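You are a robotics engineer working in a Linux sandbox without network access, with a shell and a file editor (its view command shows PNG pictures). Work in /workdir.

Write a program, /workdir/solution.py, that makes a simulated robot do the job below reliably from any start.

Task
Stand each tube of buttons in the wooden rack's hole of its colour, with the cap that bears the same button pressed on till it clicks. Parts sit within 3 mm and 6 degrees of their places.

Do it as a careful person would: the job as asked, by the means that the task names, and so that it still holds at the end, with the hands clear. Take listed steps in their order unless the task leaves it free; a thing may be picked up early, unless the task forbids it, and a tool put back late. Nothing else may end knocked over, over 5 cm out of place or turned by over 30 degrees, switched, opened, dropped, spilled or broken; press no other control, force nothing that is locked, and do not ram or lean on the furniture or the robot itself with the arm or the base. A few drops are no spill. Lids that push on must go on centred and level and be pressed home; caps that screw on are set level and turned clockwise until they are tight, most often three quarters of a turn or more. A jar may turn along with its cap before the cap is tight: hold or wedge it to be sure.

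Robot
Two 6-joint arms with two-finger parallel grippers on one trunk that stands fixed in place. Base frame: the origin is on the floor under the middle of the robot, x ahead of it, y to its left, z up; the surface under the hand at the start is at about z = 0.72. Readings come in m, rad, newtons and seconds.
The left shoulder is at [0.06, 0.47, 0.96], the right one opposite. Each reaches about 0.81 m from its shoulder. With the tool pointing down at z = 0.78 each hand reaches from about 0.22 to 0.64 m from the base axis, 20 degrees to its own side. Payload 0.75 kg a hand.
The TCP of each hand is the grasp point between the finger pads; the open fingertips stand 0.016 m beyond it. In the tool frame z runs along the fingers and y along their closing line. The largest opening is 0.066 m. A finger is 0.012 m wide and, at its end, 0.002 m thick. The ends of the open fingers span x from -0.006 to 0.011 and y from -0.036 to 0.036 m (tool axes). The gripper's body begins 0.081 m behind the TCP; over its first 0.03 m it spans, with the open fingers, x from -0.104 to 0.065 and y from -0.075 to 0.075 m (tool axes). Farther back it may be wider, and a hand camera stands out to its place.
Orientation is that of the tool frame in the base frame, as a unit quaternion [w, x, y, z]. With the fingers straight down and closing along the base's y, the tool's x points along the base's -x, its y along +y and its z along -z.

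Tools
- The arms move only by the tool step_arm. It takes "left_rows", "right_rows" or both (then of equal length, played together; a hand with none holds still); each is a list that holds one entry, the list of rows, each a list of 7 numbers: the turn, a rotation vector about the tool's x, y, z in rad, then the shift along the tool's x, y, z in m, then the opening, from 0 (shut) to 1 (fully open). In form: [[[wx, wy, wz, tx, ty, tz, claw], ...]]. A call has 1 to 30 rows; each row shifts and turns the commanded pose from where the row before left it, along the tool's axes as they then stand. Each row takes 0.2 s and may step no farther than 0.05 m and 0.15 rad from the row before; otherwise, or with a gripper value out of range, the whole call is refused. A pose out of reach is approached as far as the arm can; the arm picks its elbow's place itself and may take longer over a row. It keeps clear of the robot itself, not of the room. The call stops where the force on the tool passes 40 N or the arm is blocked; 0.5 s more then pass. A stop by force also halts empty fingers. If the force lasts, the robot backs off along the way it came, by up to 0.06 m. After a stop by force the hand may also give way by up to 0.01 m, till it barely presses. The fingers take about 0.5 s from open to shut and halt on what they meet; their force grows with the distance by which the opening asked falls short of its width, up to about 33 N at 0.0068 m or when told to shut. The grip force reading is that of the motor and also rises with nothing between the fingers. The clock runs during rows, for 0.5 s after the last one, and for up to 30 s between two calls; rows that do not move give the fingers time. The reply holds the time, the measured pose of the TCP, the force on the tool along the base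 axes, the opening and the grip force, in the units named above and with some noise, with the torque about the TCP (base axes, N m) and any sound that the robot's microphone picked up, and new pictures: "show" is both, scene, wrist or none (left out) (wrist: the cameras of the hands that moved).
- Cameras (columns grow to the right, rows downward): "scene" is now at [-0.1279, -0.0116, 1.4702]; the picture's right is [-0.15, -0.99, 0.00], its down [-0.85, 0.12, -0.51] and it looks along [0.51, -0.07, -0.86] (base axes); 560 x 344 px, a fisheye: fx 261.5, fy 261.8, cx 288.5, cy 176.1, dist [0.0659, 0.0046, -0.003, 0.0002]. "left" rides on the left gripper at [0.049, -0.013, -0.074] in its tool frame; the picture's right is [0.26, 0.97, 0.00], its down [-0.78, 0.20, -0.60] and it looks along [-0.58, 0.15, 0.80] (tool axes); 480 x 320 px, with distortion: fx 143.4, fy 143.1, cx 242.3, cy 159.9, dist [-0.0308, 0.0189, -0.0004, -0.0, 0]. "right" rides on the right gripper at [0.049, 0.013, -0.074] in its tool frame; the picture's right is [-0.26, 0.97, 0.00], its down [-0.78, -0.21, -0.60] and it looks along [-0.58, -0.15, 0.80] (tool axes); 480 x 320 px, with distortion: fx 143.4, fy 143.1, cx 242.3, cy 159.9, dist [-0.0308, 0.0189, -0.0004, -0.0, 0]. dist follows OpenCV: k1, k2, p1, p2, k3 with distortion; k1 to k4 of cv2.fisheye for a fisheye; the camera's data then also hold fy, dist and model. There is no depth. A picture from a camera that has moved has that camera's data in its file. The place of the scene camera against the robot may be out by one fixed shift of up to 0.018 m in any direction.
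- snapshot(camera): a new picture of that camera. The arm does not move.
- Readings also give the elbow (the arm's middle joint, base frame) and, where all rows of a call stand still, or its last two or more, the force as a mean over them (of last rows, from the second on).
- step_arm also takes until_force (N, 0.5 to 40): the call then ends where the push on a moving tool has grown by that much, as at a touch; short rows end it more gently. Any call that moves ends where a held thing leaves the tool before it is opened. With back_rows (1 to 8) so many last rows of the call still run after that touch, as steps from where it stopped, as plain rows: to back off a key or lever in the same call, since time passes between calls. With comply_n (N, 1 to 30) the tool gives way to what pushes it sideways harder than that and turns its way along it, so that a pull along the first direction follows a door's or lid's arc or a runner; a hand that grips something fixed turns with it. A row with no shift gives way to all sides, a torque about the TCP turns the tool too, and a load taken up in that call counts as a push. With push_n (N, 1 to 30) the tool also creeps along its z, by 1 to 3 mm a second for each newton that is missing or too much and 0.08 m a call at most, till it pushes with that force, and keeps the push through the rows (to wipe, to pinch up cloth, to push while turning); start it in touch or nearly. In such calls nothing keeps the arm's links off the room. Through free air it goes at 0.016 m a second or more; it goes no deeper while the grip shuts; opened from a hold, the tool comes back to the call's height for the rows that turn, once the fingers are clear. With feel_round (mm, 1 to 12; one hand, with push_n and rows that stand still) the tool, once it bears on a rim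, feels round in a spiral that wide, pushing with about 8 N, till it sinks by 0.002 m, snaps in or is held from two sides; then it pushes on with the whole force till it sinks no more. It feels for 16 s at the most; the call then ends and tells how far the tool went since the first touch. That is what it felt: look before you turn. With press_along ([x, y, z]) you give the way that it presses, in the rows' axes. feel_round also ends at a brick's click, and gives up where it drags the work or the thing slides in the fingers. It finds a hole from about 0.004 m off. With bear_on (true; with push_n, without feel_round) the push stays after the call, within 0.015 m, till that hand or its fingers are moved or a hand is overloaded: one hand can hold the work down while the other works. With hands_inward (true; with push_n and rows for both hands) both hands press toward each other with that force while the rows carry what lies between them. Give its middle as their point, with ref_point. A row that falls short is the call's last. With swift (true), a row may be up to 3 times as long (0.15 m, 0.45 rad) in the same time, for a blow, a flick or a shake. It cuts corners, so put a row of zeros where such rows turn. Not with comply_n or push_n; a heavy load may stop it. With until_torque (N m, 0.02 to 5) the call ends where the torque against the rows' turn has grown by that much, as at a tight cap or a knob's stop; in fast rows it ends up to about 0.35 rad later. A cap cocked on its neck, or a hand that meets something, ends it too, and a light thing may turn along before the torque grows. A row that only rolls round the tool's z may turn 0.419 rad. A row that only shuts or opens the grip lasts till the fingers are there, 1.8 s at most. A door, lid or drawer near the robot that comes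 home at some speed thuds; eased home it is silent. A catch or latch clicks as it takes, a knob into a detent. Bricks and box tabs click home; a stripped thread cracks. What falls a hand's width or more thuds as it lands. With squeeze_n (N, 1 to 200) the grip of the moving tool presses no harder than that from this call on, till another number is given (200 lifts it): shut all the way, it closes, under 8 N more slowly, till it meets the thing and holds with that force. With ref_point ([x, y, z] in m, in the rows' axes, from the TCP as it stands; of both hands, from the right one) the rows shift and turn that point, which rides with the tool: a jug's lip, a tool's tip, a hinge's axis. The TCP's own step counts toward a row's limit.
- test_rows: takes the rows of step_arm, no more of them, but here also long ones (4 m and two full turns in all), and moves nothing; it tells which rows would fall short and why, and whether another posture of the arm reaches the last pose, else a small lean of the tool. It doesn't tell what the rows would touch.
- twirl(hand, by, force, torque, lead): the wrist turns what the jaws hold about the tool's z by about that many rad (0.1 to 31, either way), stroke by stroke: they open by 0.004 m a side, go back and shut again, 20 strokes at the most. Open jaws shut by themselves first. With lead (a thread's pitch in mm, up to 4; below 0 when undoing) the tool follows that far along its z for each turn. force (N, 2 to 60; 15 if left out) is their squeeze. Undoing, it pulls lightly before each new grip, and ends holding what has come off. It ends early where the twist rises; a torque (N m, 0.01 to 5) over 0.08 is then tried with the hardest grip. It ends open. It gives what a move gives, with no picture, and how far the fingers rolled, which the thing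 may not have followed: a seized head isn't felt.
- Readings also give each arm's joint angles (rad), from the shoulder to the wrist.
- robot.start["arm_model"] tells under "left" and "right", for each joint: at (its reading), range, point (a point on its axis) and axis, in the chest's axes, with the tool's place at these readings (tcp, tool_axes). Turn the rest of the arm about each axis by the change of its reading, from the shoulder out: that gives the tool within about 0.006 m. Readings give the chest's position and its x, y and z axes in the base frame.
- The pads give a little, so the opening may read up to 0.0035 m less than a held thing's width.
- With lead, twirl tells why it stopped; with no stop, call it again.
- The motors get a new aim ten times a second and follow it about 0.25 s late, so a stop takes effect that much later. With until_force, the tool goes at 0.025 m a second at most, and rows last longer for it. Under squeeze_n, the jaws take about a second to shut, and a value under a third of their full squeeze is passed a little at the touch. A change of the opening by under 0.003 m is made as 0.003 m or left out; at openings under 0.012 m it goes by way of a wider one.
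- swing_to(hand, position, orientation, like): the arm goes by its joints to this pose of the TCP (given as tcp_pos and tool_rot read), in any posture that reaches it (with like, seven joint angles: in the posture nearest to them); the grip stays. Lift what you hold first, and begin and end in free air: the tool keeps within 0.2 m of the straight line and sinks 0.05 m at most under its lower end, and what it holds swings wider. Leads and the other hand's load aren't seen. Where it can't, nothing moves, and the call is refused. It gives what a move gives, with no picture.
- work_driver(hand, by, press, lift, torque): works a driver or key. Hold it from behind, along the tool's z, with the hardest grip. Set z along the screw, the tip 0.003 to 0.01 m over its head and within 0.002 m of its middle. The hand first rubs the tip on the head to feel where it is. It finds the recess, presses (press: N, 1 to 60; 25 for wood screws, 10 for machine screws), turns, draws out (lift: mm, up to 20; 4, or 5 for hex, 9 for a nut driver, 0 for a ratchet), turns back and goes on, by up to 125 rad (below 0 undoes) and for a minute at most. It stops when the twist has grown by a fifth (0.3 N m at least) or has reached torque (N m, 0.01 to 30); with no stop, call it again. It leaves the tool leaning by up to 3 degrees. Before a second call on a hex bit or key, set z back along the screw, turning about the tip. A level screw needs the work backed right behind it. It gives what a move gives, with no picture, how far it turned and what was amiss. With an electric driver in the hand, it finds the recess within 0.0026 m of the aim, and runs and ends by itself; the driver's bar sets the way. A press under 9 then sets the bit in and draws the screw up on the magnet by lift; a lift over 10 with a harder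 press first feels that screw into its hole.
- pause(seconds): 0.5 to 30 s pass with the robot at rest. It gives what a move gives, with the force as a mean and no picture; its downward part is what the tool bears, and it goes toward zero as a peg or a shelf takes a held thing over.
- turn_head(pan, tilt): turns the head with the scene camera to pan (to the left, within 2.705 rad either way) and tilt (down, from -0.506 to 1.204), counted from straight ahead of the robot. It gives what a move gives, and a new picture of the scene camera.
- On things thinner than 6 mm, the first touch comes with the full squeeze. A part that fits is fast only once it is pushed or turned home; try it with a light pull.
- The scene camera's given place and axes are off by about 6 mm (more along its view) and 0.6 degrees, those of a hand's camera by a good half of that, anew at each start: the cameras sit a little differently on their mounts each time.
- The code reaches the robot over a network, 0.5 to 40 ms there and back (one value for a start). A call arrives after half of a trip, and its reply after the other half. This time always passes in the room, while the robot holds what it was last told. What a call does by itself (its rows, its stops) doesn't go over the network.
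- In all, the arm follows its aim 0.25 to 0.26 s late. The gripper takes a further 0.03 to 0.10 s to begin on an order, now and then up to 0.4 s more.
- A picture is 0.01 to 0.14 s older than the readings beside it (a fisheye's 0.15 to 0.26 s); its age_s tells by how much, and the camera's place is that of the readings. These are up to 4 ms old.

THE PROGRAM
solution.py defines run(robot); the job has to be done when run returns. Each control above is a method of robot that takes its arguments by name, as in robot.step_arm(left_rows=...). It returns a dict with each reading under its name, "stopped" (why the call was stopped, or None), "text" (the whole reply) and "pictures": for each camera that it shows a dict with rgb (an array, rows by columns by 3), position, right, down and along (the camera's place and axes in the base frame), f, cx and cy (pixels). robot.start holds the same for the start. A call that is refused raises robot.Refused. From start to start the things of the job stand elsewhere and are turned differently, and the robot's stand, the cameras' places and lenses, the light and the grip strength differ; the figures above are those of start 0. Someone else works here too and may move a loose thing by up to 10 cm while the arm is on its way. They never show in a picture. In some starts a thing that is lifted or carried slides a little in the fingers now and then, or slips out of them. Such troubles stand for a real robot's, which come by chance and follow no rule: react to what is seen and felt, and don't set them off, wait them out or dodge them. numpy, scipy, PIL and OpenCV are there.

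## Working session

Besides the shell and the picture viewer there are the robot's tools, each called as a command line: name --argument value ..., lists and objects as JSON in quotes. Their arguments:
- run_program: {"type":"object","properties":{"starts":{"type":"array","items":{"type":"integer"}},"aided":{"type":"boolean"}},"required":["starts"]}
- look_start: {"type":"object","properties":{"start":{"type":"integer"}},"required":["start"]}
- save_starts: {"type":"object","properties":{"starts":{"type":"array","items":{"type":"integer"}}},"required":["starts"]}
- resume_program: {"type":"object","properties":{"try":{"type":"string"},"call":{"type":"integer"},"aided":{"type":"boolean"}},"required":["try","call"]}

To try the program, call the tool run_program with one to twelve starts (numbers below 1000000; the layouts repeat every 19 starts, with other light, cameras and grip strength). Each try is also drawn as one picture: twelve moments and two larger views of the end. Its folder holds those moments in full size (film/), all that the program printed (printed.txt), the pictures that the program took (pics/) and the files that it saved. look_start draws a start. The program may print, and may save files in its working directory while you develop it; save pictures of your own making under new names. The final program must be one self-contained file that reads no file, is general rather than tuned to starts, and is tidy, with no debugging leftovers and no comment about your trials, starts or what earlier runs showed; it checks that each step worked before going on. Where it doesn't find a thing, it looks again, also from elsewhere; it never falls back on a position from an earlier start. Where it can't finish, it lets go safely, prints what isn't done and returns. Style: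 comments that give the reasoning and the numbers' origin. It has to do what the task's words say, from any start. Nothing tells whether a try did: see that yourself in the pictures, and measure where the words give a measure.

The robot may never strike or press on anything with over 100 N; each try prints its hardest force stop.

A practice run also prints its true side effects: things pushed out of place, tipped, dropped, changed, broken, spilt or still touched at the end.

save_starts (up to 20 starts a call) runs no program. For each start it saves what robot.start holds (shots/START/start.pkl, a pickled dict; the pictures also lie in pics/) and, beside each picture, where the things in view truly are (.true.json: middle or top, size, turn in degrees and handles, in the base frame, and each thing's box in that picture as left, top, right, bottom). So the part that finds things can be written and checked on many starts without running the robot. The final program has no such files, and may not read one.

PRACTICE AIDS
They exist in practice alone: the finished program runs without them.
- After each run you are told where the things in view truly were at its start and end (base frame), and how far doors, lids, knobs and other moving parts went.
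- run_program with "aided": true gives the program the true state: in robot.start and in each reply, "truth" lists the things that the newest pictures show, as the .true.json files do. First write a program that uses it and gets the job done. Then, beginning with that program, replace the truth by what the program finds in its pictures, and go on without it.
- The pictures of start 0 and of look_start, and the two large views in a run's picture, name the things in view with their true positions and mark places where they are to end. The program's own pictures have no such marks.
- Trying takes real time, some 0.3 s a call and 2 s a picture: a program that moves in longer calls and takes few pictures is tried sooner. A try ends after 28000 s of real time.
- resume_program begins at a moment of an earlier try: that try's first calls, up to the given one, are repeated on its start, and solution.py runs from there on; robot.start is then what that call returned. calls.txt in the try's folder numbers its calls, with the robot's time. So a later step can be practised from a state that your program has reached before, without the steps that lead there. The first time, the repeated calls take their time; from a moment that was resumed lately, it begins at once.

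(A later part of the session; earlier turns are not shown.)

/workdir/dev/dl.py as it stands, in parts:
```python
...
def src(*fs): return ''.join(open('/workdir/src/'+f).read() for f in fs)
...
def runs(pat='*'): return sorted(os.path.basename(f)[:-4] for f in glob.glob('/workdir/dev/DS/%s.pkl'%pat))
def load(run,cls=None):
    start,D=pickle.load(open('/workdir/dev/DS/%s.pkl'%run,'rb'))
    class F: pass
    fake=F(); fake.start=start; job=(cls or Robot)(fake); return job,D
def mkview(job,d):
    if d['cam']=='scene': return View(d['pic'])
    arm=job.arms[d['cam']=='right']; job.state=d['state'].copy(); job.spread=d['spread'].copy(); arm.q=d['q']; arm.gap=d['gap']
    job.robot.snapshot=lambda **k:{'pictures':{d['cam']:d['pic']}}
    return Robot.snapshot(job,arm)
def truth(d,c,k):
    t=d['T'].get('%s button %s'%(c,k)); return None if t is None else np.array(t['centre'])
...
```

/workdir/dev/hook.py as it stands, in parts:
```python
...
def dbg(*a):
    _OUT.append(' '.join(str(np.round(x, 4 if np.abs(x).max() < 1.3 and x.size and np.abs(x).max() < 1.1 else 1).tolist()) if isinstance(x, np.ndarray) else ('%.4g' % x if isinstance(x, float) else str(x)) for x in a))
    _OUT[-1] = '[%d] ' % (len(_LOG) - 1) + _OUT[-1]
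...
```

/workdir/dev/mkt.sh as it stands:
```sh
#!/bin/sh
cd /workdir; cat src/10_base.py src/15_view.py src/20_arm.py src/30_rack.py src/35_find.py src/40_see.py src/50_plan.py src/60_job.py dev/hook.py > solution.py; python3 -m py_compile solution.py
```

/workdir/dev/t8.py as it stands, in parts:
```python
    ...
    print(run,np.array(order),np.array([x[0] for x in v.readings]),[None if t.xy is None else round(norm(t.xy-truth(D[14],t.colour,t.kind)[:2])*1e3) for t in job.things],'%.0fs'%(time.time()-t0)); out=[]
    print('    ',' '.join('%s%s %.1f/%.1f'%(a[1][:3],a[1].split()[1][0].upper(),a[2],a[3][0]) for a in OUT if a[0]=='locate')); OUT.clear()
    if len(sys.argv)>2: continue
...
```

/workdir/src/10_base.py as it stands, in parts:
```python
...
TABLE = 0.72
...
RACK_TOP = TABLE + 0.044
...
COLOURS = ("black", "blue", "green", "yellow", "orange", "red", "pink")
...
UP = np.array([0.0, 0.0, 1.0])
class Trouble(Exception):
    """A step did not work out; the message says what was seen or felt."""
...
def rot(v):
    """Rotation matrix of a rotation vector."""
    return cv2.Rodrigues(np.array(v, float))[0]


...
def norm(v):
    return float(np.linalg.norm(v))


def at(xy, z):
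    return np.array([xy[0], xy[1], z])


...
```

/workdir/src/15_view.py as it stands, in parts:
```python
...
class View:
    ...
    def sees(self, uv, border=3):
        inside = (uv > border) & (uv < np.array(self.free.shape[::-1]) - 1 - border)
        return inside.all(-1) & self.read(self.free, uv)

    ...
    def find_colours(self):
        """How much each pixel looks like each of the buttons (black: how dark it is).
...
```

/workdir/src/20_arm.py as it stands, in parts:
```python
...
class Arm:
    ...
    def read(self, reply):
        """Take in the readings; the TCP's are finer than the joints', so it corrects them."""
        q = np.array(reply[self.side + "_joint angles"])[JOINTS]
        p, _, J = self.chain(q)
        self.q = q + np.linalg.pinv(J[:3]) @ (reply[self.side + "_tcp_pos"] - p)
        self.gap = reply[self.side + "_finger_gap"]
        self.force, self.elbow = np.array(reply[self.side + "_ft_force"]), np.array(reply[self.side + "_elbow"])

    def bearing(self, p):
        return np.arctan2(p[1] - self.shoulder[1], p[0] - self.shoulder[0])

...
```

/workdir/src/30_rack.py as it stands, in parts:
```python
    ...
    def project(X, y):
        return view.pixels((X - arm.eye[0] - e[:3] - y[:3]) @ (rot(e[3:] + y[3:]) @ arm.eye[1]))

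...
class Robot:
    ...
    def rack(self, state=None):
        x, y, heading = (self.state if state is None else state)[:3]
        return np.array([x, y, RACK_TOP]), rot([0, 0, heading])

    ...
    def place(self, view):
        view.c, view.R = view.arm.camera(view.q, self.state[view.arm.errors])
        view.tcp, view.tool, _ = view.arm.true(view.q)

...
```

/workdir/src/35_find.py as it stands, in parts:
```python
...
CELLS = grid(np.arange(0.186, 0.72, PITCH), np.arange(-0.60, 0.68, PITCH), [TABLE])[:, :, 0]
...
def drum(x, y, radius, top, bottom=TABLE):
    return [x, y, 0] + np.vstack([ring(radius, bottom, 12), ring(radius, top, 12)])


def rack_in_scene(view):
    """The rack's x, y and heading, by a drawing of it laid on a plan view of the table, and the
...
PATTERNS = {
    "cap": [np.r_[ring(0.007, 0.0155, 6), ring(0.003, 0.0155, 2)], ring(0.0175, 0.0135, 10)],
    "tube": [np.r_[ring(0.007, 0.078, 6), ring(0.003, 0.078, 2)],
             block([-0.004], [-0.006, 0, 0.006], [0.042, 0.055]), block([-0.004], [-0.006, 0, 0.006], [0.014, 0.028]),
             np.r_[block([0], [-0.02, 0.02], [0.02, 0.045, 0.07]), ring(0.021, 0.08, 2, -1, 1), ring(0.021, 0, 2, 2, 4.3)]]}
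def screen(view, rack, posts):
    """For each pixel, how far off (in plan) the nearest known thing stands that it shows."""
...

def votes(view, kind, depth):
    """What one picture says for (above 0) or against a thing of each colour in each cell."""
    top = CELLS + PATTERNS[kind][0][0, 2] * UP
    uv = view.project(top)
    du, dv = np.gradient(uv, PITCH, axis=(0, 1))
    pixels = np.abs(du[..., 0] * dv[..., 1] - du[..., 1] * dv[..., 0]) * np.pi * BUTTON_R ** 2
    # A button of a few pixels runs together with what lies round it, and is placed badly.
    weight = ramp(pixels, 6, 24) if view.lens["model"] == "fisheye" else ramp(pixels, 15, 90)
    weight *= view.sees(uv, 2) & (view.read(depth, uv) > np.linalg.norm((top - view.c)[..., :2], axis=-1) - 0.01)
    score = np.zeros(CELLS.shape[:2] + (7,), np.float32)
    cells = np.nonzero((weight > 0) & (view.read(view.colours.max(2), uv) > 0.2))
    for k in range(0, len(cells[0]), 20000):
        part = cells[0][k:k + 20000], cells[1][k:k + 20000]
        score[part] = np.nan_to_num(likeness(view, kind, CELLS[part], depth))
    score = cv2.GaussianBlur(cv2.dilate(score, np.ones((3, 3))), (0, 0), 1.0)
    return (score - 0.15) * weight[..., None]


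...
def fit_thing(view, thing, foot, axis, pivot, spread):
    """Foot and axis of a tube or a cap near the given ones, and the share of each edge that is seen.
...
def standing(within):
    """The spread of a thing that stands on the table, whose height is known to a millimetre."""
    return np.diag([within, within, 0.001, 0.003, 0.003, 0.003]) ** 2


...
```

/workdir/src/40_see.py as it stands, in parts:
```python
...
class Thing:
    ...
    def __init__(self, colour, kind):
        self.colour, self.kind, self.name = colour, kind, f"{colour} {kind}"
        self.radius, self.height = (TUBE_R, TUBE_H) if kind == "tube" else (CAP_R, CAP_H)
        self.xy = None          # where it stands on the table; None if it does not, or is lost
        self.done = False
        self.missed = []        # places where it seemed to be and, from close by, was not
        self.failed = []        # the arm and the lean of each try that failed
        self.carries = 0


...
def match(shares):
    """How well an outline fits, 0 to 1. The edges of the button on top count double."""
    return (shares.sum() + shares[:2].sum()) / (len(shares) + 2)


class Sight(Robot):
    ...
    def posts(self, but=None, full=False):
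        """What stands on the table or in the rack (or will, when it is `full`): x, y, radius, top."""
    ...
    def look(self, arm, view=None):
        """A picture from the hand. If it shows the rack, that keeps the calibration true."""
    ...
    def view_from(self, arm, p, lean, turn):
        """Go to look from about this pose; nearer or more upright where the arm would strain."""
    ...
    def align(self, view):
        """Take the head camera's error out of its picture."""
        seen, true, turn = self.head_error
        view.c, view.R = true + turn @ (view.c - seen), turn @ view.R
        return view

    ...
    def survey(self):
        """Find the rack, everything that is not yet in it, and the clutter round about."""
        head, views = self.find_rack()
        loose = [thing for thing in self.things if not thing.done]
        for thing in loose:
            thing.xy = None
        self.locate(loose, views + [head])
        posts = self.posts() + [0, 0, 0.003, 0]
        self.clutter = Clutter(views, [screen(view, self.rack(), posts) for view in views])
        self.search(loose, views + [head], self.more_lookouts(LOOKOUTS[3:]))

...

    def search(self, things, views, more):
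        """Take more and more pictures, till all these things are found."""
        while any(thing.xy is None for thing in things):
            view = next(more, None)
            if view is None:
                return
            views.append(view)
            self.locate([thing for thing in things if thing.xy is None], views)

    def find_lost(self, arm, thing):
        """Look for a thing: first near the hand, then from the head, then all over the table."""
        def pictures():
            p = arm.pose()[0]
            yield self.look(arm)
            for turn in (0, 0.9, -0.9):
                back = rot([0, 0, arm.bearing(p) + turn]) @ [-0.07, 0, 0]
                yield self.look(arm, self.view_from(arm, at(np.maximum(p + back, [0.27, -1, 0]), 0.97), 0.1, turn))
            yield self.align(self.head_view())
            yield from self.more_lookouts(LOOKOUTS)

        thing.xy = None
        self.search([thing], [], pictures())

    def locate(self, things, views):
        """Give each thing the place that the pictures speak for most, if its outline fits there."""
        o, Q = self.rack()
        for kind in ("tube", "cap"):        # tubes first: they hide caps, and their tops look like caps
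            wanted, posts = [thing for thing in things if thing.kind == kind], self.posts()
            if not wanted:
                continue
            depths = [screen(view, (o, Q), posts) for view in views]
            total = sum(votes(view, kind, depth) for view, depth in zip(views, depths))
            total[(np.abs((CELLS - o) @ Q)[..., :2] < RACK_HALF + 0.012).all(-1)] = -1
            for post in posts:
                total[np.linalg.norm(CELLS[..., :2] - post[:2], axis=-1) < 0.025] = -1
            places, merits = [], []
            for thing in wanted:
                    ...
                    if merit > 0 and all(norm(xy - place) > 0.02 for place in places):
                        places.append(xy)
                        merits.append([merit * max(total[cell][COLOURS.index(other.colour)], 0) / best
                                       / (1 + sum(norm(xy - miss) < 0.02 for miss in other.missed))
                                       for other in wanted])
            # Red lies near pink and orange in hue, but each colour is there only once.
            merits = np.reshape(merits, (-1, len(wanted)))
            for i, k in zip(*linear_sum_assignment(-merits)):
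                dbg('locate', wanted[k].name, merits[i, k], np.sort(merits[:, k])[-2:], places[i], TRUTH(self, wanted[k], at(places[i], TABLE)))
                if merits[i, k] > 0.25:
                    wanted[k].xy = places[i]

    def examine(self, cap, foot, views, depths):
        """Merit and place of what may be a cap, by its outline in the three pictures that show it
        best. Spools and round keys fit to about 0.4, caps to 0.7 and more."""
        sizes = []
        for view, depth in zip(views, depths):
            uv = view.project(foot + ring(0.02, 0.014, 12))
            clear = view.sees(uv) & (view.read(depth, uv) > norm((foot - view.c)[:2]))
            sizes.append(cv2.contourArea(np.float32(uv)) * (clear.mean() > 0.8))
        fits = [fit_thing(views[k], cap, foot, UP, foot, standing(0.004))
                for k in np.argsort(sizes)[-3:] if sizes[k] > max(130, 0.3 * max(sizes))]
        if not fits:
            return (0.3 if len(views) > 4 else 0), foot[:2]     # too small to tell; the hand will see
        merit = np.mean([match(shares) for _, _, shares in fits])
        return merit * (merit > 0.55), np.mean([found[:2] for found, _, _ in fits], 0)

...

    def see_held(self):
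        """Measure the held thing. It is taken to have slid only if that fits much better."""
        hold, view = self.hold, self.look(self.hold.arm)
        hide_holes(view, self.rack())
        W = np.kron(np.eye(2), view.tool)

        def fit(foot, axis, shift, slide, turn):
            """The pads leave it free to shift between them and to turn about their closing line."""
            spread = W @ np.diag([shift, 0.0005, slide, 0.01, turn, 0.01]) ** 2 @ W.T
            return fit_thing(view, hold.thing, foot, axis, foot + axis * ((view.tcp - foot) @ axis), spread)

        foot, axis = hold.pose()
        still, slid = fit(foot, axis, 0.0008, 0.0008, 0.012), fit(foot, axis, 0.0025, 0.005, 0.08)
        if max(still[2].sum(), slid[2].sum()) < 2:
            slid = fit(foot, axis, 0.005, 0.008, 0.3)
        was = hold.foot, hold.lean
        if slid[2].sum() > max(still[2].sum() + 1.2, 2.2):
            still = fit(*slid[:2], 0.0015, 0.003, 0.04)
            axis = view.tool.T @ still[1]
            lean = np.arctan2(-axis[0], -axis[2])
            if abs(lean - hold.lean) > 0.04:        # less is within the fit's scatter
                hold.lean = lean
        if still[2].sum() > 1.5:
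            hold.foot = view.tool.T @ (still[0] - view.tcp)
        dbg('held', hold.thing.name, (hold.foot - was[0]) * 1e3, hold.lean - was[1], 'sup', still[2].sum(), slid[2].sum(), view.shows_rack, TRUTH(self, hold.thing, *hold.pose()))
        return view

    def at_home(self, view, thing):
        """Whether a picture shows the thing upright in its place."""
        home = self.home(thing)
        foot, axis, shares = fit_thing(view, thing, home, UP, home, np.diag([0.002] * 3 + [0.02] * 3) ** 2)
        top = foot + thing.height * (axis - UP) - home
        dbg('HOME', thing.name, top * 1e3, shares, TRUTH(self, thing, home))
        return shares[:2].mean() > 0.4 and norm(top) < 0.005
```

```bash
cd /workdir; cat > dev/s1.py <<'EOF'
import sys,re,glob,json,numpy as np
V=len(sys.argv)>2
def vec(l,k=0): return json.loads(re.findall(r'(\[[-\d][^\]\[]*,[^\]\[]*\])',l)[k])
def terr(l):
    m=re.search(r'T(\[.*?\])/(\S+)',l); return (np.array(json.loads(m.group(1))),m.group(2)) if m else (np.zeros(3),'0')
for f in sorted(glob.glob(f'runs/{sys.argv[1]}*/dbg.txt')):
    print(f,end=' '); line=''; cal=''
    for l in open(f):
        w=l.split()
        if len(w)<2: continue
        if not w[0].startswith('['): line+='\n'+l.rstrip(); continue
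        t,tilt=terr(l)
        if w[1]=='calib': line+=w[2][0] if w[3]=='True' else '!'
        elif w[1]=='locate':
            if np.linalg.norm(t[:2])>10 or float(w[4])<.5 or V: line+=' loc:%s%s %s %.0f'%(w[2][:3],w[3][0].upper(),w[4][:4],np.linalg.norm(t[:2]))
        elif w[1]=='PLAN':
            if line: print(line,end=' | ')
            line='%s%s%s %s%s%s:'%(w[0],w[2][:3],w[3][0].upper(),w[4][0],w[6],'' if w[7]=='None' else '>')
        elif w[1]=='again':
            if np.linalg.norm(t[:2])>3 or float(w[7])<.6 or not float(w[8])>.15 or V: line+=' a(%s %s e%.1f)'%(w[7][:4],w[8][:4],np.linalg.norm(t[:2]))
        elif w[1]=='hover': line+=' h'
        elif w[1]=='feel': line+='.'
        elif w[1]=='TOP': line+=' TOP'
        elif w[1]=='held':
            v=vec(l)
            if np.linalg.norm(v)>2.5 or np.linalg.norm(t)>3.5 or float(w[7]) or V or w[-2]=='False': line+=' H%s(%s %.2f %s/%s %s%s/%s)'%(w[0],np.round(v).astype(int).tolist(),float(w[7]),w[9][:3],w[10][:3],'' if w[-2]=='True' else 'norack ',np.round(t).astype(int).tolist(),tilt)
        elif w[1]=='press': line+='p' if 'snap' not in l else 'S%s'%round(vec(l,1)[2])
        elif w[1]=='jam': line+='j'
        elif w[1]=='HOME':
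            if np.linalg.norm(t)>2.5 or V or np.linalg.norm(vec(l))>4 or np.mean(vec(l,1)[:2])<.5: line+=' HOME(%s %s T%s/%s)'%(np.round(vec(l)).astype(int).tolist(),np.round(vec(l,1),1).tolist(),np.round(t).astype(int).tolist(),tilt)
        elif w[1]=='TROUBLE': line+=' !!'+' '.join(w[4:])[:100]
        elif w[1] in('recover','NOTE'): line+=' '+' '.join(w)
    print(line.replace(', ',','))
EOF
sh dev/mkt.sh
```

```text
(no output)
```

run_program --starts '[0,6]' --aided true

```text
start 0: the program ran to its end; ended at 660 s after 522 calls; force stops 0; side effects: none; picture: runs/013_start0/film.png
truly, at the start (base frame, m): tube rack middle [0.555, 0.03, 0.742], turned -92.0 degrees; black button tube middle [0.357, -0.077, 0.76], turned -72.0 degrees; blue button tube middle [0.5, 0.263, 0.76], turned -12.0 degrees; green button tube middle [0.392, 0.215, 0.76], turned 117.0 degrees; yellow button tube middle [0.502, 0.369, 0.76], turned 13.0 degrees; orange button tube middle [0.404, 0.347, 0.76], turned 119.0 degrees; red button tube middle [0.384, 0.145, 0.76], turned -68.0 degrees; pink button tube middle [0.462, 0.066, 0.76], turned -122.0 degrees; black button cap middle [0.483, -0.294, 0.728], turned -72.0 degrees; blue button cap middle [0.414, -0.304, 0.728], turned 63.0 degrees; green button cap middle [0.395, 0.065, 0.728], turned -45.0 degrees; yellow button cap middle [0.433, -0.017, 0.728], turned 105.0 degrees; orange button cap middle [0.472, -0.23, 0.728], turned -162.0 degrees; red button cap middle [0.562, -0.236, 0.728], turned 6.0 degrees; pink button cap middle [0.43, -0.152, 0.728], turned 45.0 degrees; thread spool middle [0.62, -0.21, 0.741], turned -90.0 degrees
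truly, at the end (base frame, m): tube rack middle [0.555, 0.03, 0.742], turned -92.0 degrees; black button tube middle [0.57, 0.185, 0.774], turned -100.0 degrees; blue button tube middle [0.568, 0.133, 0.774], turned -66.0 degrees; green button tube middle [0.566, 0.082, 0.774], turned 132.0 degrees; yellow button tube middle [0.564, 0.029, 0.774], turned 29.0 degrees; orange button tube middle [0.562, -0.023, 0.774], turned 53.0 degrees; red button tube middle [0.561, -0.074, 0.774], turned -167.0 degrees; pink button tube middle [0.558, -0.126, 0.774], turned -170.0 degrees; black button cap middle [0.57, 0.185, 0.812], turned -32.0 degrees; blue button cap middle [0.568, 0.133, 0.812], turned 67.0 degrees; green button cap middle [0.566, 0.082, 0.812], turned -1.0 degrees; yellow button cap middle [0.564, 0.029, 0.812], turned 116.0 degrees; orange button cap middle [0.562, -0.023, 0.812], turned 170.0 degrees; red button cap middle [0.561, -0.074, 0.812], turned 79.0 degrees; pink button cap middle [0.558, -0.126, 0.812], turned 84.0 degrees; thread spool middle [0.635, -0.27, 0.741], turned -90.0 degrees
truly, parts that move: scale tare button slides from 0 (shut) to 2 (open) mm: -0 at the start, -0 to -0 on the way, -0 at the end
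orange cap: the orange cap is not where it was
not done: []

start 6: the program ran to its end; ended at 661 s after 538 calls; force stops 0; side effects: none; picture: runs/013_start6/film.png
truly, at the start (base frame, m): tube rack middle [0.395, 0.12, 0.742], turned -90.0 degrees; black button tube middle [0.314, 0.213, 0.76], turned -62.0 degrees; blue button tube middle [0.324, 0.411, 0.76], turned -45.0 degrees; green button tube middle [0.302, 0.518, 0.76], turned 151.0 degrees; yellow button tube middle [0.389, 0.572, 0.76], turned -46.0 degrees; orange button tube middle [0.259, 0.103, 0.76], turned -50.0 degrees; red button tube middle [0.282, 0.281, 0.76], turned -111.0 degrees; pink button tube middle [0.479, 0.216, 0.76], turned 85.0 degrees; black button cap middle [0.417, -0.245, 0.728], turned -30.0 degrees; blue button cap middle [0.296, -0.098, 0.728], turned 95.0 degrees; green button cap middle [0.41, -0.137, 0.728], turned 106.0 degrees; yellow button cap middle [0.223, 0.22, 0.728], turned -22.0 degrees; orange button cap middle [0.264, -0.196, 0.728], turned -129.0 degrees; red button cap middle [0.333, -0.285, 0.728], turned 98.0 degrees; pink button cap middle [0.273, 0.015, 0.728], turned 110.0 degrees; thread spool middle [0.47, -0.11, 0.741], turned -90.0 degrees
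truly, at the end (base frame, m): tube rack middle [0.395, 0.12, 0.742], turned -90.0 degrees; black button tube middle [0.405, 0.276, 0.774], turned -151.0 degrees; blue button tube middle [0.405, 0.225, 0.774], turned -68.0 degrees; green button tube middle [0.405, 0.173, 0.774], turned -18.0 degrees; yellow button tube middle [0.404, 0.12, 0.774], turned -124.0 degrees; orange button tube middle [0.405, 0.068, 0.774], turned -37.0 degrees; red button tube middle [0.404, 0.016, 0.774], turned -78.0 degrees; pink button tube middle [0.404, -0.036, 0.774], turned 14.0 degrees; black button cap middle [0.405, 0.276, 0.812], turned 85.0 degrees; blue button cap middle [0.405, 0.225, 0.812], turned 97.0 degrees; green button cap middle [0.405, 0.173, 0.812], turned 167.0 degrees; yellow button cap middle [0.404, 0.12, 0.812], turned 80.0 degrees; orange button cap middle [0.405, 0.068, 0.812], turned -155.0 degrees; red button cap middle [0.404, 0.016, 0.812], turned -137.0 degrees; pink button cap middle [0.404, -0.036, 0.812], turned 65.0 degrees; sorting tub middle [0.535, 0.47, 0.74], turned -6.0 degrees
truly, parts that move: scale tare button slides from 0 (shut) to 2 (open) mm: -0 at the start, -0 to -0 on the way, -0 at the end
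black tube: the black tube is not where it was
green tube: the green tube is not where it was
black tube: the black tube is not where it was
not done: []
```

```bash
cd /workdir; python3 dev/s1.py 013
```

```text
runs/013_start0/dbg.txt rrrrllll | [32]bluT l0.4: h.. | [55]blaT l0.5: H[69]([0, 0, 0] 0.00 5.4/5.4 norack [-1, 1, 0]/0) h..... | [88]yelT l0.6: a(0.57 0.47 e1.1) H[102]([0, -1, 0] 0.00 4.6/4.6 norack [1, 1, 0]/0) h.... | [118]pinT r0.6: a(0.56 0.64 e0.9) h..... | [145]greT l0.5: h... | [172]oraT l0.2>: a(0.95 0.14 e1.2) H[186]([0, 0, 0] 0.00 5.8/5.8 norack [1, 1, -1]/0) H[188]([0, 0, 0] 0.00 4.8/4.9 norack [1, 0, 0]/0) | [197]oraT r0.6: H[206]([0, 0, -1] 0.00 4.6/3.4 norack [0, 0, 0]/0) h.... | [222]redT r0.8: a(0.47 0.99 e1.0) a(0.59 0.43 e1.2) a(0.34 0.46 e1.8) H[233]([-1, 1, -2] 0.07 4.5/4.6 norack [1, -1, -2]/1) h..... | [251]pinC r0.3: H[261]([0, 0, 0] 0.00 2.6/2.8 norack [0, 0, 0]/0) h...pppppS25 | [280]redC r0.4: H[291]([0, 0, 0] 0.00 2.9/3.0 norack [-1, 0, 1]/0) H[293]([0, 0, 0] 0.00 2.5/2.6 norack [-1, 0, 0]/0) h..pppppS26 | [311]greC l0.5: H[323]([0, 0, 0] 0.00 3.4/3.6 norack [0, 1, 0]/0) h....ppppppS28 | [345]yelC l0.5: H[355]([0, 0, 0] 0.00 3.8/3.7 norack [0, 1, 1]/0) h...pppS14 | [376]oraC r0.6: a(0 0 e56.7) !!the orange cap is not where it was [382] recover 0.0515 0.051 T[-41.7,37.7,-51.7]/0 | [387]blaC r0.1>: H[395]([0, 0, 0] 0.00 3.0/3.2 norack [-1, 1, 0]/0) H[397]([0, 0, 0] 0.00 1.7/1.8 norack [-2, 0, 0]/0) | [406]blaC l0.4: H[417]([-1, 0, 0] 0.00 3.0/3.1 norack [0, 1, 0]/0) h....ppppppS24 | [442]bluC r0>: H[453]([0, 0, 0] 0.00 3.4/3.4 norack [-1, 1, 0]/0) H[455]([0, 0, 0] 0.00 2/2 norack [0, 1, 0]/0) | [464]bluC l0.4: H[474]([0, 0, 0] 0.00 3.0/3.4 norack [0, 1, 0]/0) h....pppS20 | [493]oraC r0.6: a(0.58 0.39 e1.6) H[503]([0,0,0] 0.00 2.7/2.7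 norack [-1,0,1]/0) h...pppS16
runs/013_start6/dbg.txt rrrrllll loc:blaT 3.22 11 loc:greT 0.57 20 loc:yelC 0 420 | [38]oraT l0.1: h... | [67]blaT l0.1: a(0.85 0 e0.7) !!the black tube is not where it was [70] recover 0.0659 0.066 T[-9.5,9.3,-159.8]/0 loc:blaT 0.41 6 | [72]yelT l0: H[83]([0, 0, 0] 0.00 5.7/5.7 norack [1, 1, 0]/0) H[85]([0, 0, 0] 0.00 6/5.9 norack [0, 0, 0]/1) h... | [98]pinT l0.4: H[110]([0, 0, 0] 0.00 4.9/4.9 norack [0, 0, 0]/0) h... | [125]bluT l0: H[138]([0, 0, 0] 0.00 5.6/5.6 norack [1, 0, 0]/0) h.... | [154]greT l-0.1: a(1 0.00 e1.4) !!the green tube is not where it was [157] recover 0.0659 0.066 T[-1.0,21.8,-159.9]/0 | [159]blaT l-0.1: a(0.84 0 e0.6) !!the black tube is not where it was [163] recover 0.044 0.044 T[-3.3,4.0,-107.2]/0 loc:blaT 0.27 5 | [166]redT l0.3: h.... | [193]blaT l0.3: h...... | [222]greT l0.2: H[235]([0, 0, 0] 0.00 5.4/5.4 norack [0, 0, -1]/0) H[237]([0, 0, 0] 0.00 4.7/4.7 norack [0, 0, -1]/1) h... | [251]bluC l0.4: H[263]([0, 0, 0] 0.00 3.3/3.7 norack [0, 0, 1]/0) h....pppppS26 | [285]pinC r0.3: H[295]([1, 0, 0] 0.00 3.1/3.0 norack [0, 1, 1]/0) h......pppppS17 | [318]redC r0.3: H[333]([0, 0, 0] 0.00 3.6/3.5 norack [-1, 0, 0]/0) H[335]([0, 0, 0] 0.00 3.2/3.5 norack [0, 0, 1]/1) h.....ppppppS27 | [355]oraC r0.6: a(0.44 0.31 e1.3) H[366]([0, 0, 0] 0.00 2.9/3.2 norack [1, -1, 1]/0) h.....pppS18 | [385]greC r0.2>: H[394]([0, 0, 0] 0.00 3.4/3.4 norack [0, -1, 0]/0) | [405]greC l0.3: H[418]([0, 0, 0] 0.00 3.8/3.8 norack [0, 0, 0]/0) h.....ppppS16 | [438]blaC r0.1>: H[453]([0, 0, 0] 0.00 3.2/3.2 norack [-1, -1, 0]/0) | [464]blaC l0.2: H[479]([0, 0, 0] 0.00 3.1/3.4 norack [0, 0, 1]/0) h..........ppppS19 | [504]yelC l0.3: H[516]([0,0,0] 0.00 3.1/3.1 norack [0,1,0]/0) H[518]([0,0,0] 0.00 3.0/3.1 norack [0,0,0]/0) h....pppppS22
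```

View /workdir/runs/013_start6/film.png

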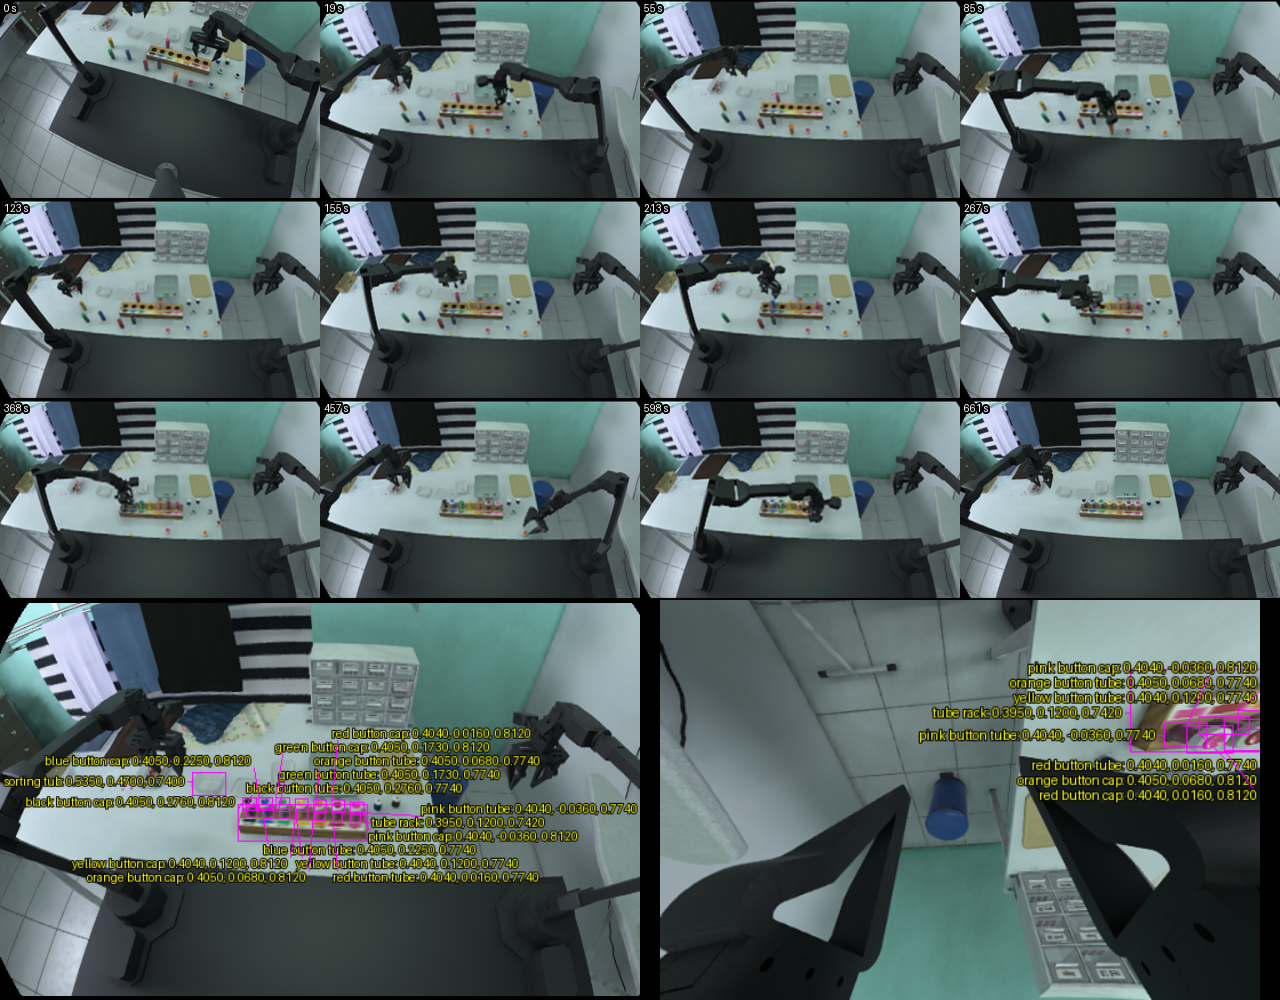

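```bash
cd /workdir; export OMP_NUM_THREADS=1 OPENBLAS_NUM_THREADS=1; (python3 dev/ds.py runs/013_start0 &) ; python3 dev/ds.py runs/013_start6; sleep 3
cat > dev/t10.py <<'EOF'
exec(open('dev/dl.py').read()); exec(src('35_find.py','40_see.py','50_plan.py','60_job.py'))
OUT=[]
def dbg(*a): OUT.append(a)
def TRUTH(*a): return ''
for run in runs()[int(sys.argv[1])::2]:
    job,D=load(run,Job); vs=[mkview(job,d) for d in D[:15]]; v=vs[0]; v.find_colours(); r,order=rack_in_scene(v); job.order=order
    o,Q=job.rack(); job.head_error=at(r,RACK_TOP),o,Q@rot([0,0,-r[2]]); job.align(v); job.locate(job.things[:7],vs); line=''
    for t in job.things[:7]:
        T=truth(D[14],t.colour,'tube')[:2]; foot=at(t.xy,TABLE); posts=job.posts(t); sizes=[]
        for w in vs[1:]:
            depth=screen(w,job.rack(),posts); uv=w.project(foot+drum(0,0,.015,.08,0)); clear=w.sees(uv)&(w.read(depth,uv)>norm((foot-w.c)[:2]))
            sizes.append(cv2.contourArea(np.float32(uv[12:]))*(clear.mean()>.8))
        res=[]
        for k in np.argsort(sizes)[::-1][:3]:
            if sizes[k]>0:
                f,a,sh=fit_thing(vs[1+k],t,foot,UP,foot,standing(.008)); res.append('%d:%.1f/%.0f'%(sizes[k],match(sh),norm(f[:2]-T)*1e3))
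        line+='%s %.0f %s | '%(t.colour[:3],norm(t.xy-T)*1e3,' '.join(res))
    print(run[4:],line,flush=True)
EOF
(python3 dev/t10.py 0 > /tmp/a0.txt 2>&1 &) ; python3 dev/t10.py 1 > /tmp/a1.txt 2>&1; sleep 6; cat /tmp/a0.txt /tmp/a1.txt
```

```text
runs/013_start6 144 90
runs/013_start0 145 95
start0 bla 2 1119:0.7/1 475:0.8/1 147:0.7/2 | blu 3 574:0.9/1 317:0.7/1 150:0.3/17 | gre 1 145:0.6/0 56:0.5/2 | yel 1 347:0.2/24 297:0.8/1 114:0.7/2 | ora 2 228:0.8/1 30:0.3/11 | red 3 862:0.9/1 115:0.8/2 83:0.6/1 | pin 7 565:0.7/0 400:0.7/0 202:0.7/1 | 
start1 bla 4 1135:0.7/1 331:0.9/1 204:0.9/1 | blu 3 408:0.7/1 407:0.8/1 86:0.7/0 | gre 3 1133:0.7/1 732:0.9/1 456:0.2/28 | yel 2 232:0.8/1 187:0.5/3 98:0.6/2 | ora 2 1390:0.9/1 138:0.7/1 55:0.4/17 | red 6 595:0.8/1 476:0.8/0 237:0.8/1 | pin 2 855:0.5/2 182:0.7/1 | 
start17 bla 4 1277:0.8/0 430:0.3/17 222:0.3/17 | blu 7 286:0.9/0 145:0.7/1 | gre 4 239:0.7/0 168:0.7/0 124:0.5/1 | yel 4 300:0.8/0 288:0.4/5 23:0.4/13 | ora 3 1235:0.8/1 199:0.2/16 160:0.8/1 | red 4 1007:0.8/0 785:0.5/1 364:0.9/0 | pin 1 131:0.6/1 20:0.4/26 16:0.3/1 | 
start3 bla 3 941:0.6/7 367:0.3/19 256:0.5/2 | blu 11 241:0.9/2 119:0.6/3 | gre 5 539:0.8/1 150:0.6/10 144:0.8/2 | yel 1 397:0.7/2 29:0.3/17 | ora 3 354:0.5/4 201:0.6/1 192:0.5/3 | red 4 1000:0.6/1 102:0.7/2 68:0.8/2 | pin 4 612:0.9/2 484:0.7/2 87:0.6/2 | 
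start5 bla 11 823:0.8/1 704:0.9/0 130:0.5/2 | blu 3 346:0.8/1 29:0.5/20 | gre 10 98:0.7/1 | yel 4 681:0.6/1 282:0.3/15 89:0.5/3 | ora 4 464:0.8/0 457:0.3/4 139:0.6/1 | red 2 848:0.8/1 503:0.8/1 146:0.7/1 | pin 14 206:0.8/1 19:0.4/16 18:0.3/13 | 
start0 bla 2 1181:0.6/1 467:0.8/1 151:0.6/2 | blu 3 746:0.9/1 323:0.7/1 246:0.2/20 | gre 4 151:0.6/1 55:0.5/3 | yel 1 445:0.3/22 304:0.8/1 115:0.7/1 | ora 4 228:0.8/0 29:0.3/11 | red 6 119:0.7/2 80:0.6/1 | pin 3 1041:0.7/1 560:0.7/0 219:0.6/1 | 
start10 bla 4 402:0.8/1 359:0.7/1 357:0.8/0 | blu 5 293:0.3/36 217:0.6/2 | gre 3 378:0.8/1 | yel 1 490:0.5/1 178:0.7/1 46:0.3/7 | ora 11  | red 6 319:0.8/1 110:0.7/1 59:0.5/2 | pin 16 336:1.0/1 215:0.8/0 | 
start11 bla 9 372:0.4/14 145:0.4/19 50:0.6/19 | blu 3 889:0.9/1 229:0.4/17 17:0.5/30 | gre 4 959:0.9/0 420:0.9/1 42:0.3/24 | yel 8 13:0.5/3 | ora 6 658:0.9/1 562:1.0/1 | red 4 445:1.0/0 290:0.9/0 278:1.0/0 | pin 9 34:0.5/22 | 
start2 bla 5 438:0.2/17 309:0.9/1 | blu 6 380:0.9/0 287:0.8/1 178:0.7/0 | gre 6 385:1.0/0 183:0.7/1 162:0.6/0 | yel 4 394:0.8/1 244:0.8/1 234:0.8/0 | ora 4 407:0.9/1 140:0.7/1 41:0.5/2 | red 7 895:0.8/1 272:0.9/0 | pin 8 1168:0.8/1 215:0.9/1 173:0.3/25 | 
start4 bla 3 24:0.6/2 23:0.5/10 | blu 7 389:0.9/2 26:0.5/3 | gre 4 327:0.7/1 272:0.9/1 | yel 4 330:0.8/1 | ora 4 483:0.7/0 381:0.9/1 114:0.5/1 | red 4 376:0.6/2 375:0.8/1 90:0.6/1 | pin 5 408:1.0/2 156:0.6/2 20:0.5/2 | 
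start7 bla 5 344:0.8/3 140:0.7/1 | blu 6 370:0.9/1 133:0.6/1 | gre 3 609:0.7/1 371:0.5/1 215:0.9/1 | yel 4 1587:0.6/0 262:0.1/31 229:0.3/13 | ora 3 704:0.6/0 554:0.8/1 233:0.8/1 | red 2 673:0.7/1 653:0.6/1 164:0.8/1 | pin 4 345:0.4/7 335:0.9/1 82:0.6/2 | 
start6 bla 13 917:0.8/1 375:0.3/21 255:0.9/1 | blu 4 842:0.9/1 534:0.6/1 22:0.4/19 | gre 20  | yel 2 172:0.2/23 11:0.5/19 | ora 3 669:0.8/0 499:0.8/1 279:0.8/2 | red 2 558:0.8/0 226:0.3/15 130:0.4/17 | pin 1 455:0.8/1 406:0.9/1 257:0.7/0 | 
```

```bash
cd /workdir; export OMP_NUM_THREADS=1 OPENBLAS_NUM_THREADS=1; python3 - <<'EOF'
s=open('src/40_see.py').read()
a=s.index("    def search("); b=s.index("    def find_lost")
s=s[:a]+'''    def search(self, things, views, more):
        """Take more and more pictures, till all these things are found and measured."""
        closer = []
        while things := [thing for thing in things if not thing.measured]:
            rough = [thing for thing in things if thing.xy is not None and closer.count(thing) < 2]
            closer += rough[:1]
            view = self.look_at(rough[0].xy, 0.5 * (closer.count(rough[0]) - 1)) if rough else next(more, None)
            if view is None:
                return
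            views.append(view)
            self.locate(things, views)

    def look_at(self, xy, turn=0.0):
        """A picture from about 0.2 m above a place, through the open fingers of the nearer hand."""
        arm = self.arms[int(xy[1] < 0)]
        p = at(xy, 0.92) - rot([0, 0, arm.bearing(xy) + turn]) @ [0.06, 0, 0]
        p[0] = np.clip(p[0], 0.25, 0.57)    # over the working strip; taller things stand behind it
        return self.look(arm, self.view_from(arm, p, 0.25, turn))

'''+s[b:]
s=s.replace('''        for thing in loose:
            thing.xy = None
        self.locate(loose''','''        self.locate(loose''')
s=s.replace('''        thing.xy = None
        self.search([thing], [], pictures())''','''        thing.xy, thing.measured = None, False
        self.search([thing], [], pictures())''')
s=s.replace('''        o, Q = self.rack()
        for kind in ("tube", "cap"): ''','''        o, Q = self.rack()
        for thing in things:
            thing.xy, thing.measured = None, False
        for kind in ("tube", "cap"): ''')
s=s.replace('''                    merit, xy = (best, CELLS[cell][:2]) if kind == "tube" else \\
                        self.examine(thing, CELLS[cell], views, depths)
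                    fair += merit > 0.55
                    if merit > 0 and all(norm(xy - place) > 0.02 for place in places):
                        places.append(xy)
''','''                    merit, xy, measured = self.examine(thing, CELLS[cell], best, views, depths)
                    fair += measured
                    if merit > 0 and all(norm(xy - place[0]) > 0.02 for place in places):
                        places.append((xy, measured))
''')
s=s.replace("places[i], TRUTH(self, wanted[k], at(places[i], TABLE))","places[i][0], places[i][1], TRUTH(self, wanted[k], at(places[i][0], TABLE))")
s=s.replace("wanted[k].xy = places[i]","wanted[k].xy, wanted[k].measured = places[i]")
a=s.index("    def examine("); b=s.index("    def see_held")
s=s[:a]+'''    def examine(self, thing, foot, vote, views, depths):
        """Lay a thing's outline on the three pictures that show the place best. Gives the merit,
        the place, and whether it could be measured.

        A tube is unlike anything else, so its vote stands; but spools and round keys get a
        cap's vote. Their outlines fit to about 0.4, a cap's or a tube's to 0.7 and more."""
        sizes, tube = [], thing.kind == "tube"
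        for view, depth in zip(views, depths):
            uv = view.project(foot + drum(0, 0, thing.radius, thing.height, 0))
            clear = view.sees(uv) & (view.read(depth, uv) > norm((foot - view.c)[:2]))
            sizes.append(cv2.contourArea(np.float32(uv[12:])) * (clear[0 if tube else 12:].mean() > 0.8))
        fits = [fit_thing(views[k], thing, foot, UP, foot, standing(0.008 if tube else 0.004))
                for k in np.argsort(sizes)[-3:] if sizes[k] > max(110, (0 if tube else 0.3) * max(sizes))]
        matches = [match(shares) for _, _, shares in fits]
        if fits and (max(matches) > 0.62 if tube else np.mean(matches) > 0.55):
            return max(matches) + tube * vote, fits[np.argmax(matches)][0][:2], True
        return min(vote, 0.6) if tube else 0.3 * (not fits), foot[:2], False

    def find_again(self, arm, thing, within):
        """Measure a thing that the hand is coming at; it must be about where it was."""
        view, foot = self.look(arm), at(thing.xy, TABLE)
        foot, _, shares = fit_thing(view, thing, foot, UP, foot, standing(within / 2))
        colour = button_colour(view, thing, foot)
        dbg('again', thing.name, (foot - at(thing.xy, TABLE)) * 1e3, match(shares), float(colour), TRUTH(self, thing, foot))
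        if colour < 0.25 or match(shares) < (0.6 if np.isnan(colour) else 0.28):
            thing.missed.append(thing.xy)
            thing.xy = None
            raise Trouble(f"the {thing.name} is not where it was")
        shift, thing.xy = norm(foot[:2] - thing.xy), foot[:2]
        if shift > within:
            raise Trouble(f"the {thing.name} is {shift:.3f} m from where it was")
        return foot

'''+s[b:]
s=s.replace('''        self.done = False
''','''        self.measured = False   # whether its outline has been fitted there
        self.done = False
''')
s=s.replace("top * 1e3, shares, TRUTH","top * 1e3, shares, float(button_colour(view, thing, foot)), TRUTH")
open('src/40_see.py','w').write(s)
s=open('src/35_find.py').read()
s=s.replace('''def votes(''','''def button_colour(view, thing, foot):
    """How much the top button of a thing at this foot has its colour, 0 to 1; NaN if hidden."""
    uv, k = view.project(foot + PATTERNS[thing.kind][0]), COLOURS.index(thing.colour)
    own = view.read(view.colours, uv)[:, k] - (k == 0) * 4 * np.maximum(view.read(view.tint, uv) - 0.15, 0)
    seen = view.sees(uv, 1)
    return np.clip(own[seen], 0, 1).mean() if seen.sum() > 2 else np.nan


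def votes(''')
open('src/35_find.py','w').write(s)
s=open('dev/s1.py').read()
s=s.replace(" or w[-2]=='False'","").replace("float(w[4])<.5 or V: line+=' loc:%s%s %s %.0f'%(w[2][:3],w[3][0].upper(),w[4][:4],","w[-2]=='False' or V: line+=' loc:%s%s %s%s %.0f'%(w[2][:3],w[3][0].upper(),w[4][:4],w[-2][0],").replace("np.linalg.norm(t[:2])>10","np.linalg.norm(t[:2])>5").replace("float(w[7])<.6 or not float(w[8])>.15","float(w[7])<.45 or not float(w[8])>.45")
open('dev/s1.py','w').write(s)
s=open('dev/t8.py').read()
s=s.replace("'%s%s %.1f/%.1f'%(a[1][:3],a[1].split()[1][0].upper(),a[2],a[3][0]) for a in OUT if a[0]=='locate'","'%s%s %.1f/%.1f'%(a[1][:3],a[1].split()[1][0].upper(),a[2],a[3][0]) for a in OUT if a[0]=='locate' and not a[5]")
open('dev/t8.py','w').write(s)
EOF
(python3 dev/t8.py 0 q > /tmp/a0.txt 2>&1 &) ; python3 dev/t8.py 1 q > /tmp/a1.txt 2>&1; sleep 6; cat /tmp/a0.txt /tmp/a1.txt | cut -c1-12,42-; grep -h HOME runs/013*/dbg.txt | cut -c1-130 | head -30; sh dev/mkt.sh
```

```text
011_start0 [3] [1, 1, 1, 1, 1, 1, 1, 0, 1, 1, 1, 1, 1, 1] 10s
     greT 0.
012_start1 [5] [1, 1, None, 1, 1, 1, 1, 2, 2, 1, 1, 2, 3, 1] 14s
     
012_start17 26] [0, 0, 0, 0, 1, 0, 1, 1, 1, 0, 1, 1, 1, 0] 13s
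     pinT 0.
012_start3 [7] [96, 2, None, 2, 3, 1, 2, 2, 2, 2, 1, 2, 3, 2] 13s
     greT 0.
012_start5 [8] [0, 1, 10, 4, 0, 1, 1, 1, 1, 2, 1, 1, 1, 1] 12s
     greT 0.
013_start0 [1] [1, 1, 4, 1, 0, 2, 1, 1, 1, 1, 1, 1, 1, 1] 12s
     greT 0.
011_start10 41] [0, 1, 1, 1, 11, 188, 1, 1, 2, 0, 1, 1, 0, 0] 19s
     oraT 0.
012_start11 14] [57, 1, None, 8, 1, 0, 9, 0, 1, 1, 0, 1, 0, 0] 14s
     greT 0..0
012_start2 [3] [1, 0, 1, 0, 1, 0, 1, 1, 1, 1, 2, 1, 1, 1] 14s
     
012_start4 [8] [71, 2, 1, 1, 1, None, 2, 1, 3, 2, 2, 1, 1, 1] 12s
     redT 0.
012_start7 [ ] [3, 1, 1, 4, 1, 1, 1, 1, 0, 1, 1, 1, 0, 1] 16s
     yelT 0.
013_start6 [1] [1, 775, 20, 2, 0, 0, 1, 2, 1, 1, None, 1, 2, 0] 16s
     greT 0..4 yelC 0.0/0.0
[55] HOME blue tube [0.2491, 0.6027, 0.2612] [1.0, 0.6429, 0.3571, 0.5625, 0.2857, 0.625] T[0.6,0.4,0.0]/0
[88] HOME black tube [0.1065, -0.0086, 0.155] [0.9444, 1.0, 0.0, 0.6875, 0.0714, 0.625] T[-0.2,0.4,0.0]/0
[118] HOME yellow tube [0.3, 1.5, 1.3] [0.7222, 0.6429, 0.2857, 0.625, 0.2857, 0.6875] T[0.2,0.3,0.0]/0
[145] HOME pink tube [0.4442, 0.2273, 0.702] [0.8333, 0.5, 0.4286, 0.4375, 0.0, 0.6875] T[-0.4,0.2,0.0]/0
[172] HOME green tube [1.049, -0.7683, -0.3737] [1.0, 0.9286, 0.0714, 0.5625, 0.1429, 0.6875] T[0.4,0.4,0.0]/0
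[222] HOME orange tube [-0.3253, -0.2559, 0.7527] [1.0, 1.0, 0.3571, 0.4375, 0.1429, 0.5625] T[-1.0,0.3,0.0]/0
[251] HOME red tube [-0.0787, -0.0504, 0.318] [0.8889, 0.5714, 0.0, 0.5625, 0.0, 0.6667] T[-0.2,0.3,0.0]/0
[280] HOME pink cap [-0.9358, -0.0495, 0.5833] [1.0, 0.7857, 0.5, 0.9286, 0.625] T[-1.4,0.2,0.0]/0
[311] HOME red cap [0.4797, -0.4712, 0.5574] [0.7778, 1.0, 0.3571, 0.7857, 0.5] T[-0.2,0.3,0.0]/0
[345] HOME green cap [-1.0402, 0.6978, 0.6044] [0.9444, 0.7143, 0.7143, 0.9286, 1.0] T[-0.6,0.4,0.0]/0
[376] HOME yellow cap [-0.9341, 0.2616, 0.8399] [0.8889, 1.0, 0.5, 0.5, 0.875] T[-0.8,-0.7,0.0]/0
[442] HOME black cap [-0.3344, -0.639, -0.1166] [1.0, 0.7857, 0.4286, 1.0, 0.75] T[-0.2,-0.6,0.0]/0
[493] HOME blue cap [-0.8362, 0.3642, 0.8874] [1.0, 0.8571, 0.3571, 0.7857, 0.875] T[-0.4,-0.6,0.0]/0
[520] HOME orange cap [-0.7295, -0.4805, 0.4721] [0.6667, 1.0, 0.7143, 0.7143, 0.5] T[-1.0,-0.7,0.0]/0
[67] HOME orange tube [0.9, 0.3, 1.2] [1.0, 0.8571, 0.6429, 0.875, 0.0, 0.9375] T[1.2,-0.0,0.0]/0
[98] HOME yellow tube [0.1577, 0.2552, 0.4709] [0.7222, 0.8571, 0.6429, 0.875, 0.0, 0.9375] T[0.2,1.0,0.0]/0
[125] HOME pink tube [0.7282, 0.2932, -0.629] [0.9444, 0.7857, 0.0, 0.8125, 0.0, 0.6875] T[0.2,1.0,0.0]/0
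[154] HOME blue tube [0.2, 0.7, 1.7] [0.8889, 0.7857, 0.7143, 0.375, 0.7143, 0.8125] T[0.2,1.0,0.0]/0
[193] HOME red tube [0.5015, 0.6192, 0.2245] [0.9444, 0.7857, 0.0, 0.75, 0.0, 0.6875] T[0.2,1.0,0.0]/0
[222] HOME black tube [-0.3, 0.4, 1.2] [0.9444, 0.8571, 0.8571, 0.625, 0.0, 0.75] T[0.2,-0.0,0.0]/0
[251] HOME green tube [-0.7, 0.3, 1.6] [1.0, 0.4286, 0.2143, 0.75, 0.0, 0.8125] T[-0.8,0.0,0.0]/0
[285] HOME blue cap [-0.2, 1.8, 1.1] [1.0, 0.9286, 0.7143, 1.0, 1.0] T[0.2,1.0,0.0]/0
[318] HOME pink cap [-0.4718, 0.5648, 0.5883] [0.8889, 0.9286, 0.7143, 0.9286, 0.5625] T[-0.8,0.0,0.0]/0
[355] HOME red cap [-0.7013, 0.1148, 0.3472] [0.7778, 1.0, 0.5, 0.7857, 0.5625] T[-0.8,0.0,0.0]/0
[385] HOME orange cap [-0.4371, 0.5613, 0.0702] [0.7778, 1.0, 0.7857, 0.5714, 0.3125] T[0.2,-0.0,0.0]/0
[438] HOME green cap [-0.4, 1.5, 0.9] [0.9444, 0.8571, 0.7857, 0.7857, 1.0] T[0.2,1.0,0.0]/0
[504] HOME black cap [-0.3446, 0.1024, 0.3315] [0.9444, 0.8571, 0.3571, 0.9286, 1.0] T[0.2,-0.0,0.0]/0
[536] HOME yellow cap [-0.7915, 0.7628, 0.9139] [1.0, 1.0, 0.5714, 0.7143, 1.0] T[-0.8,0.0,0.0]/0
```

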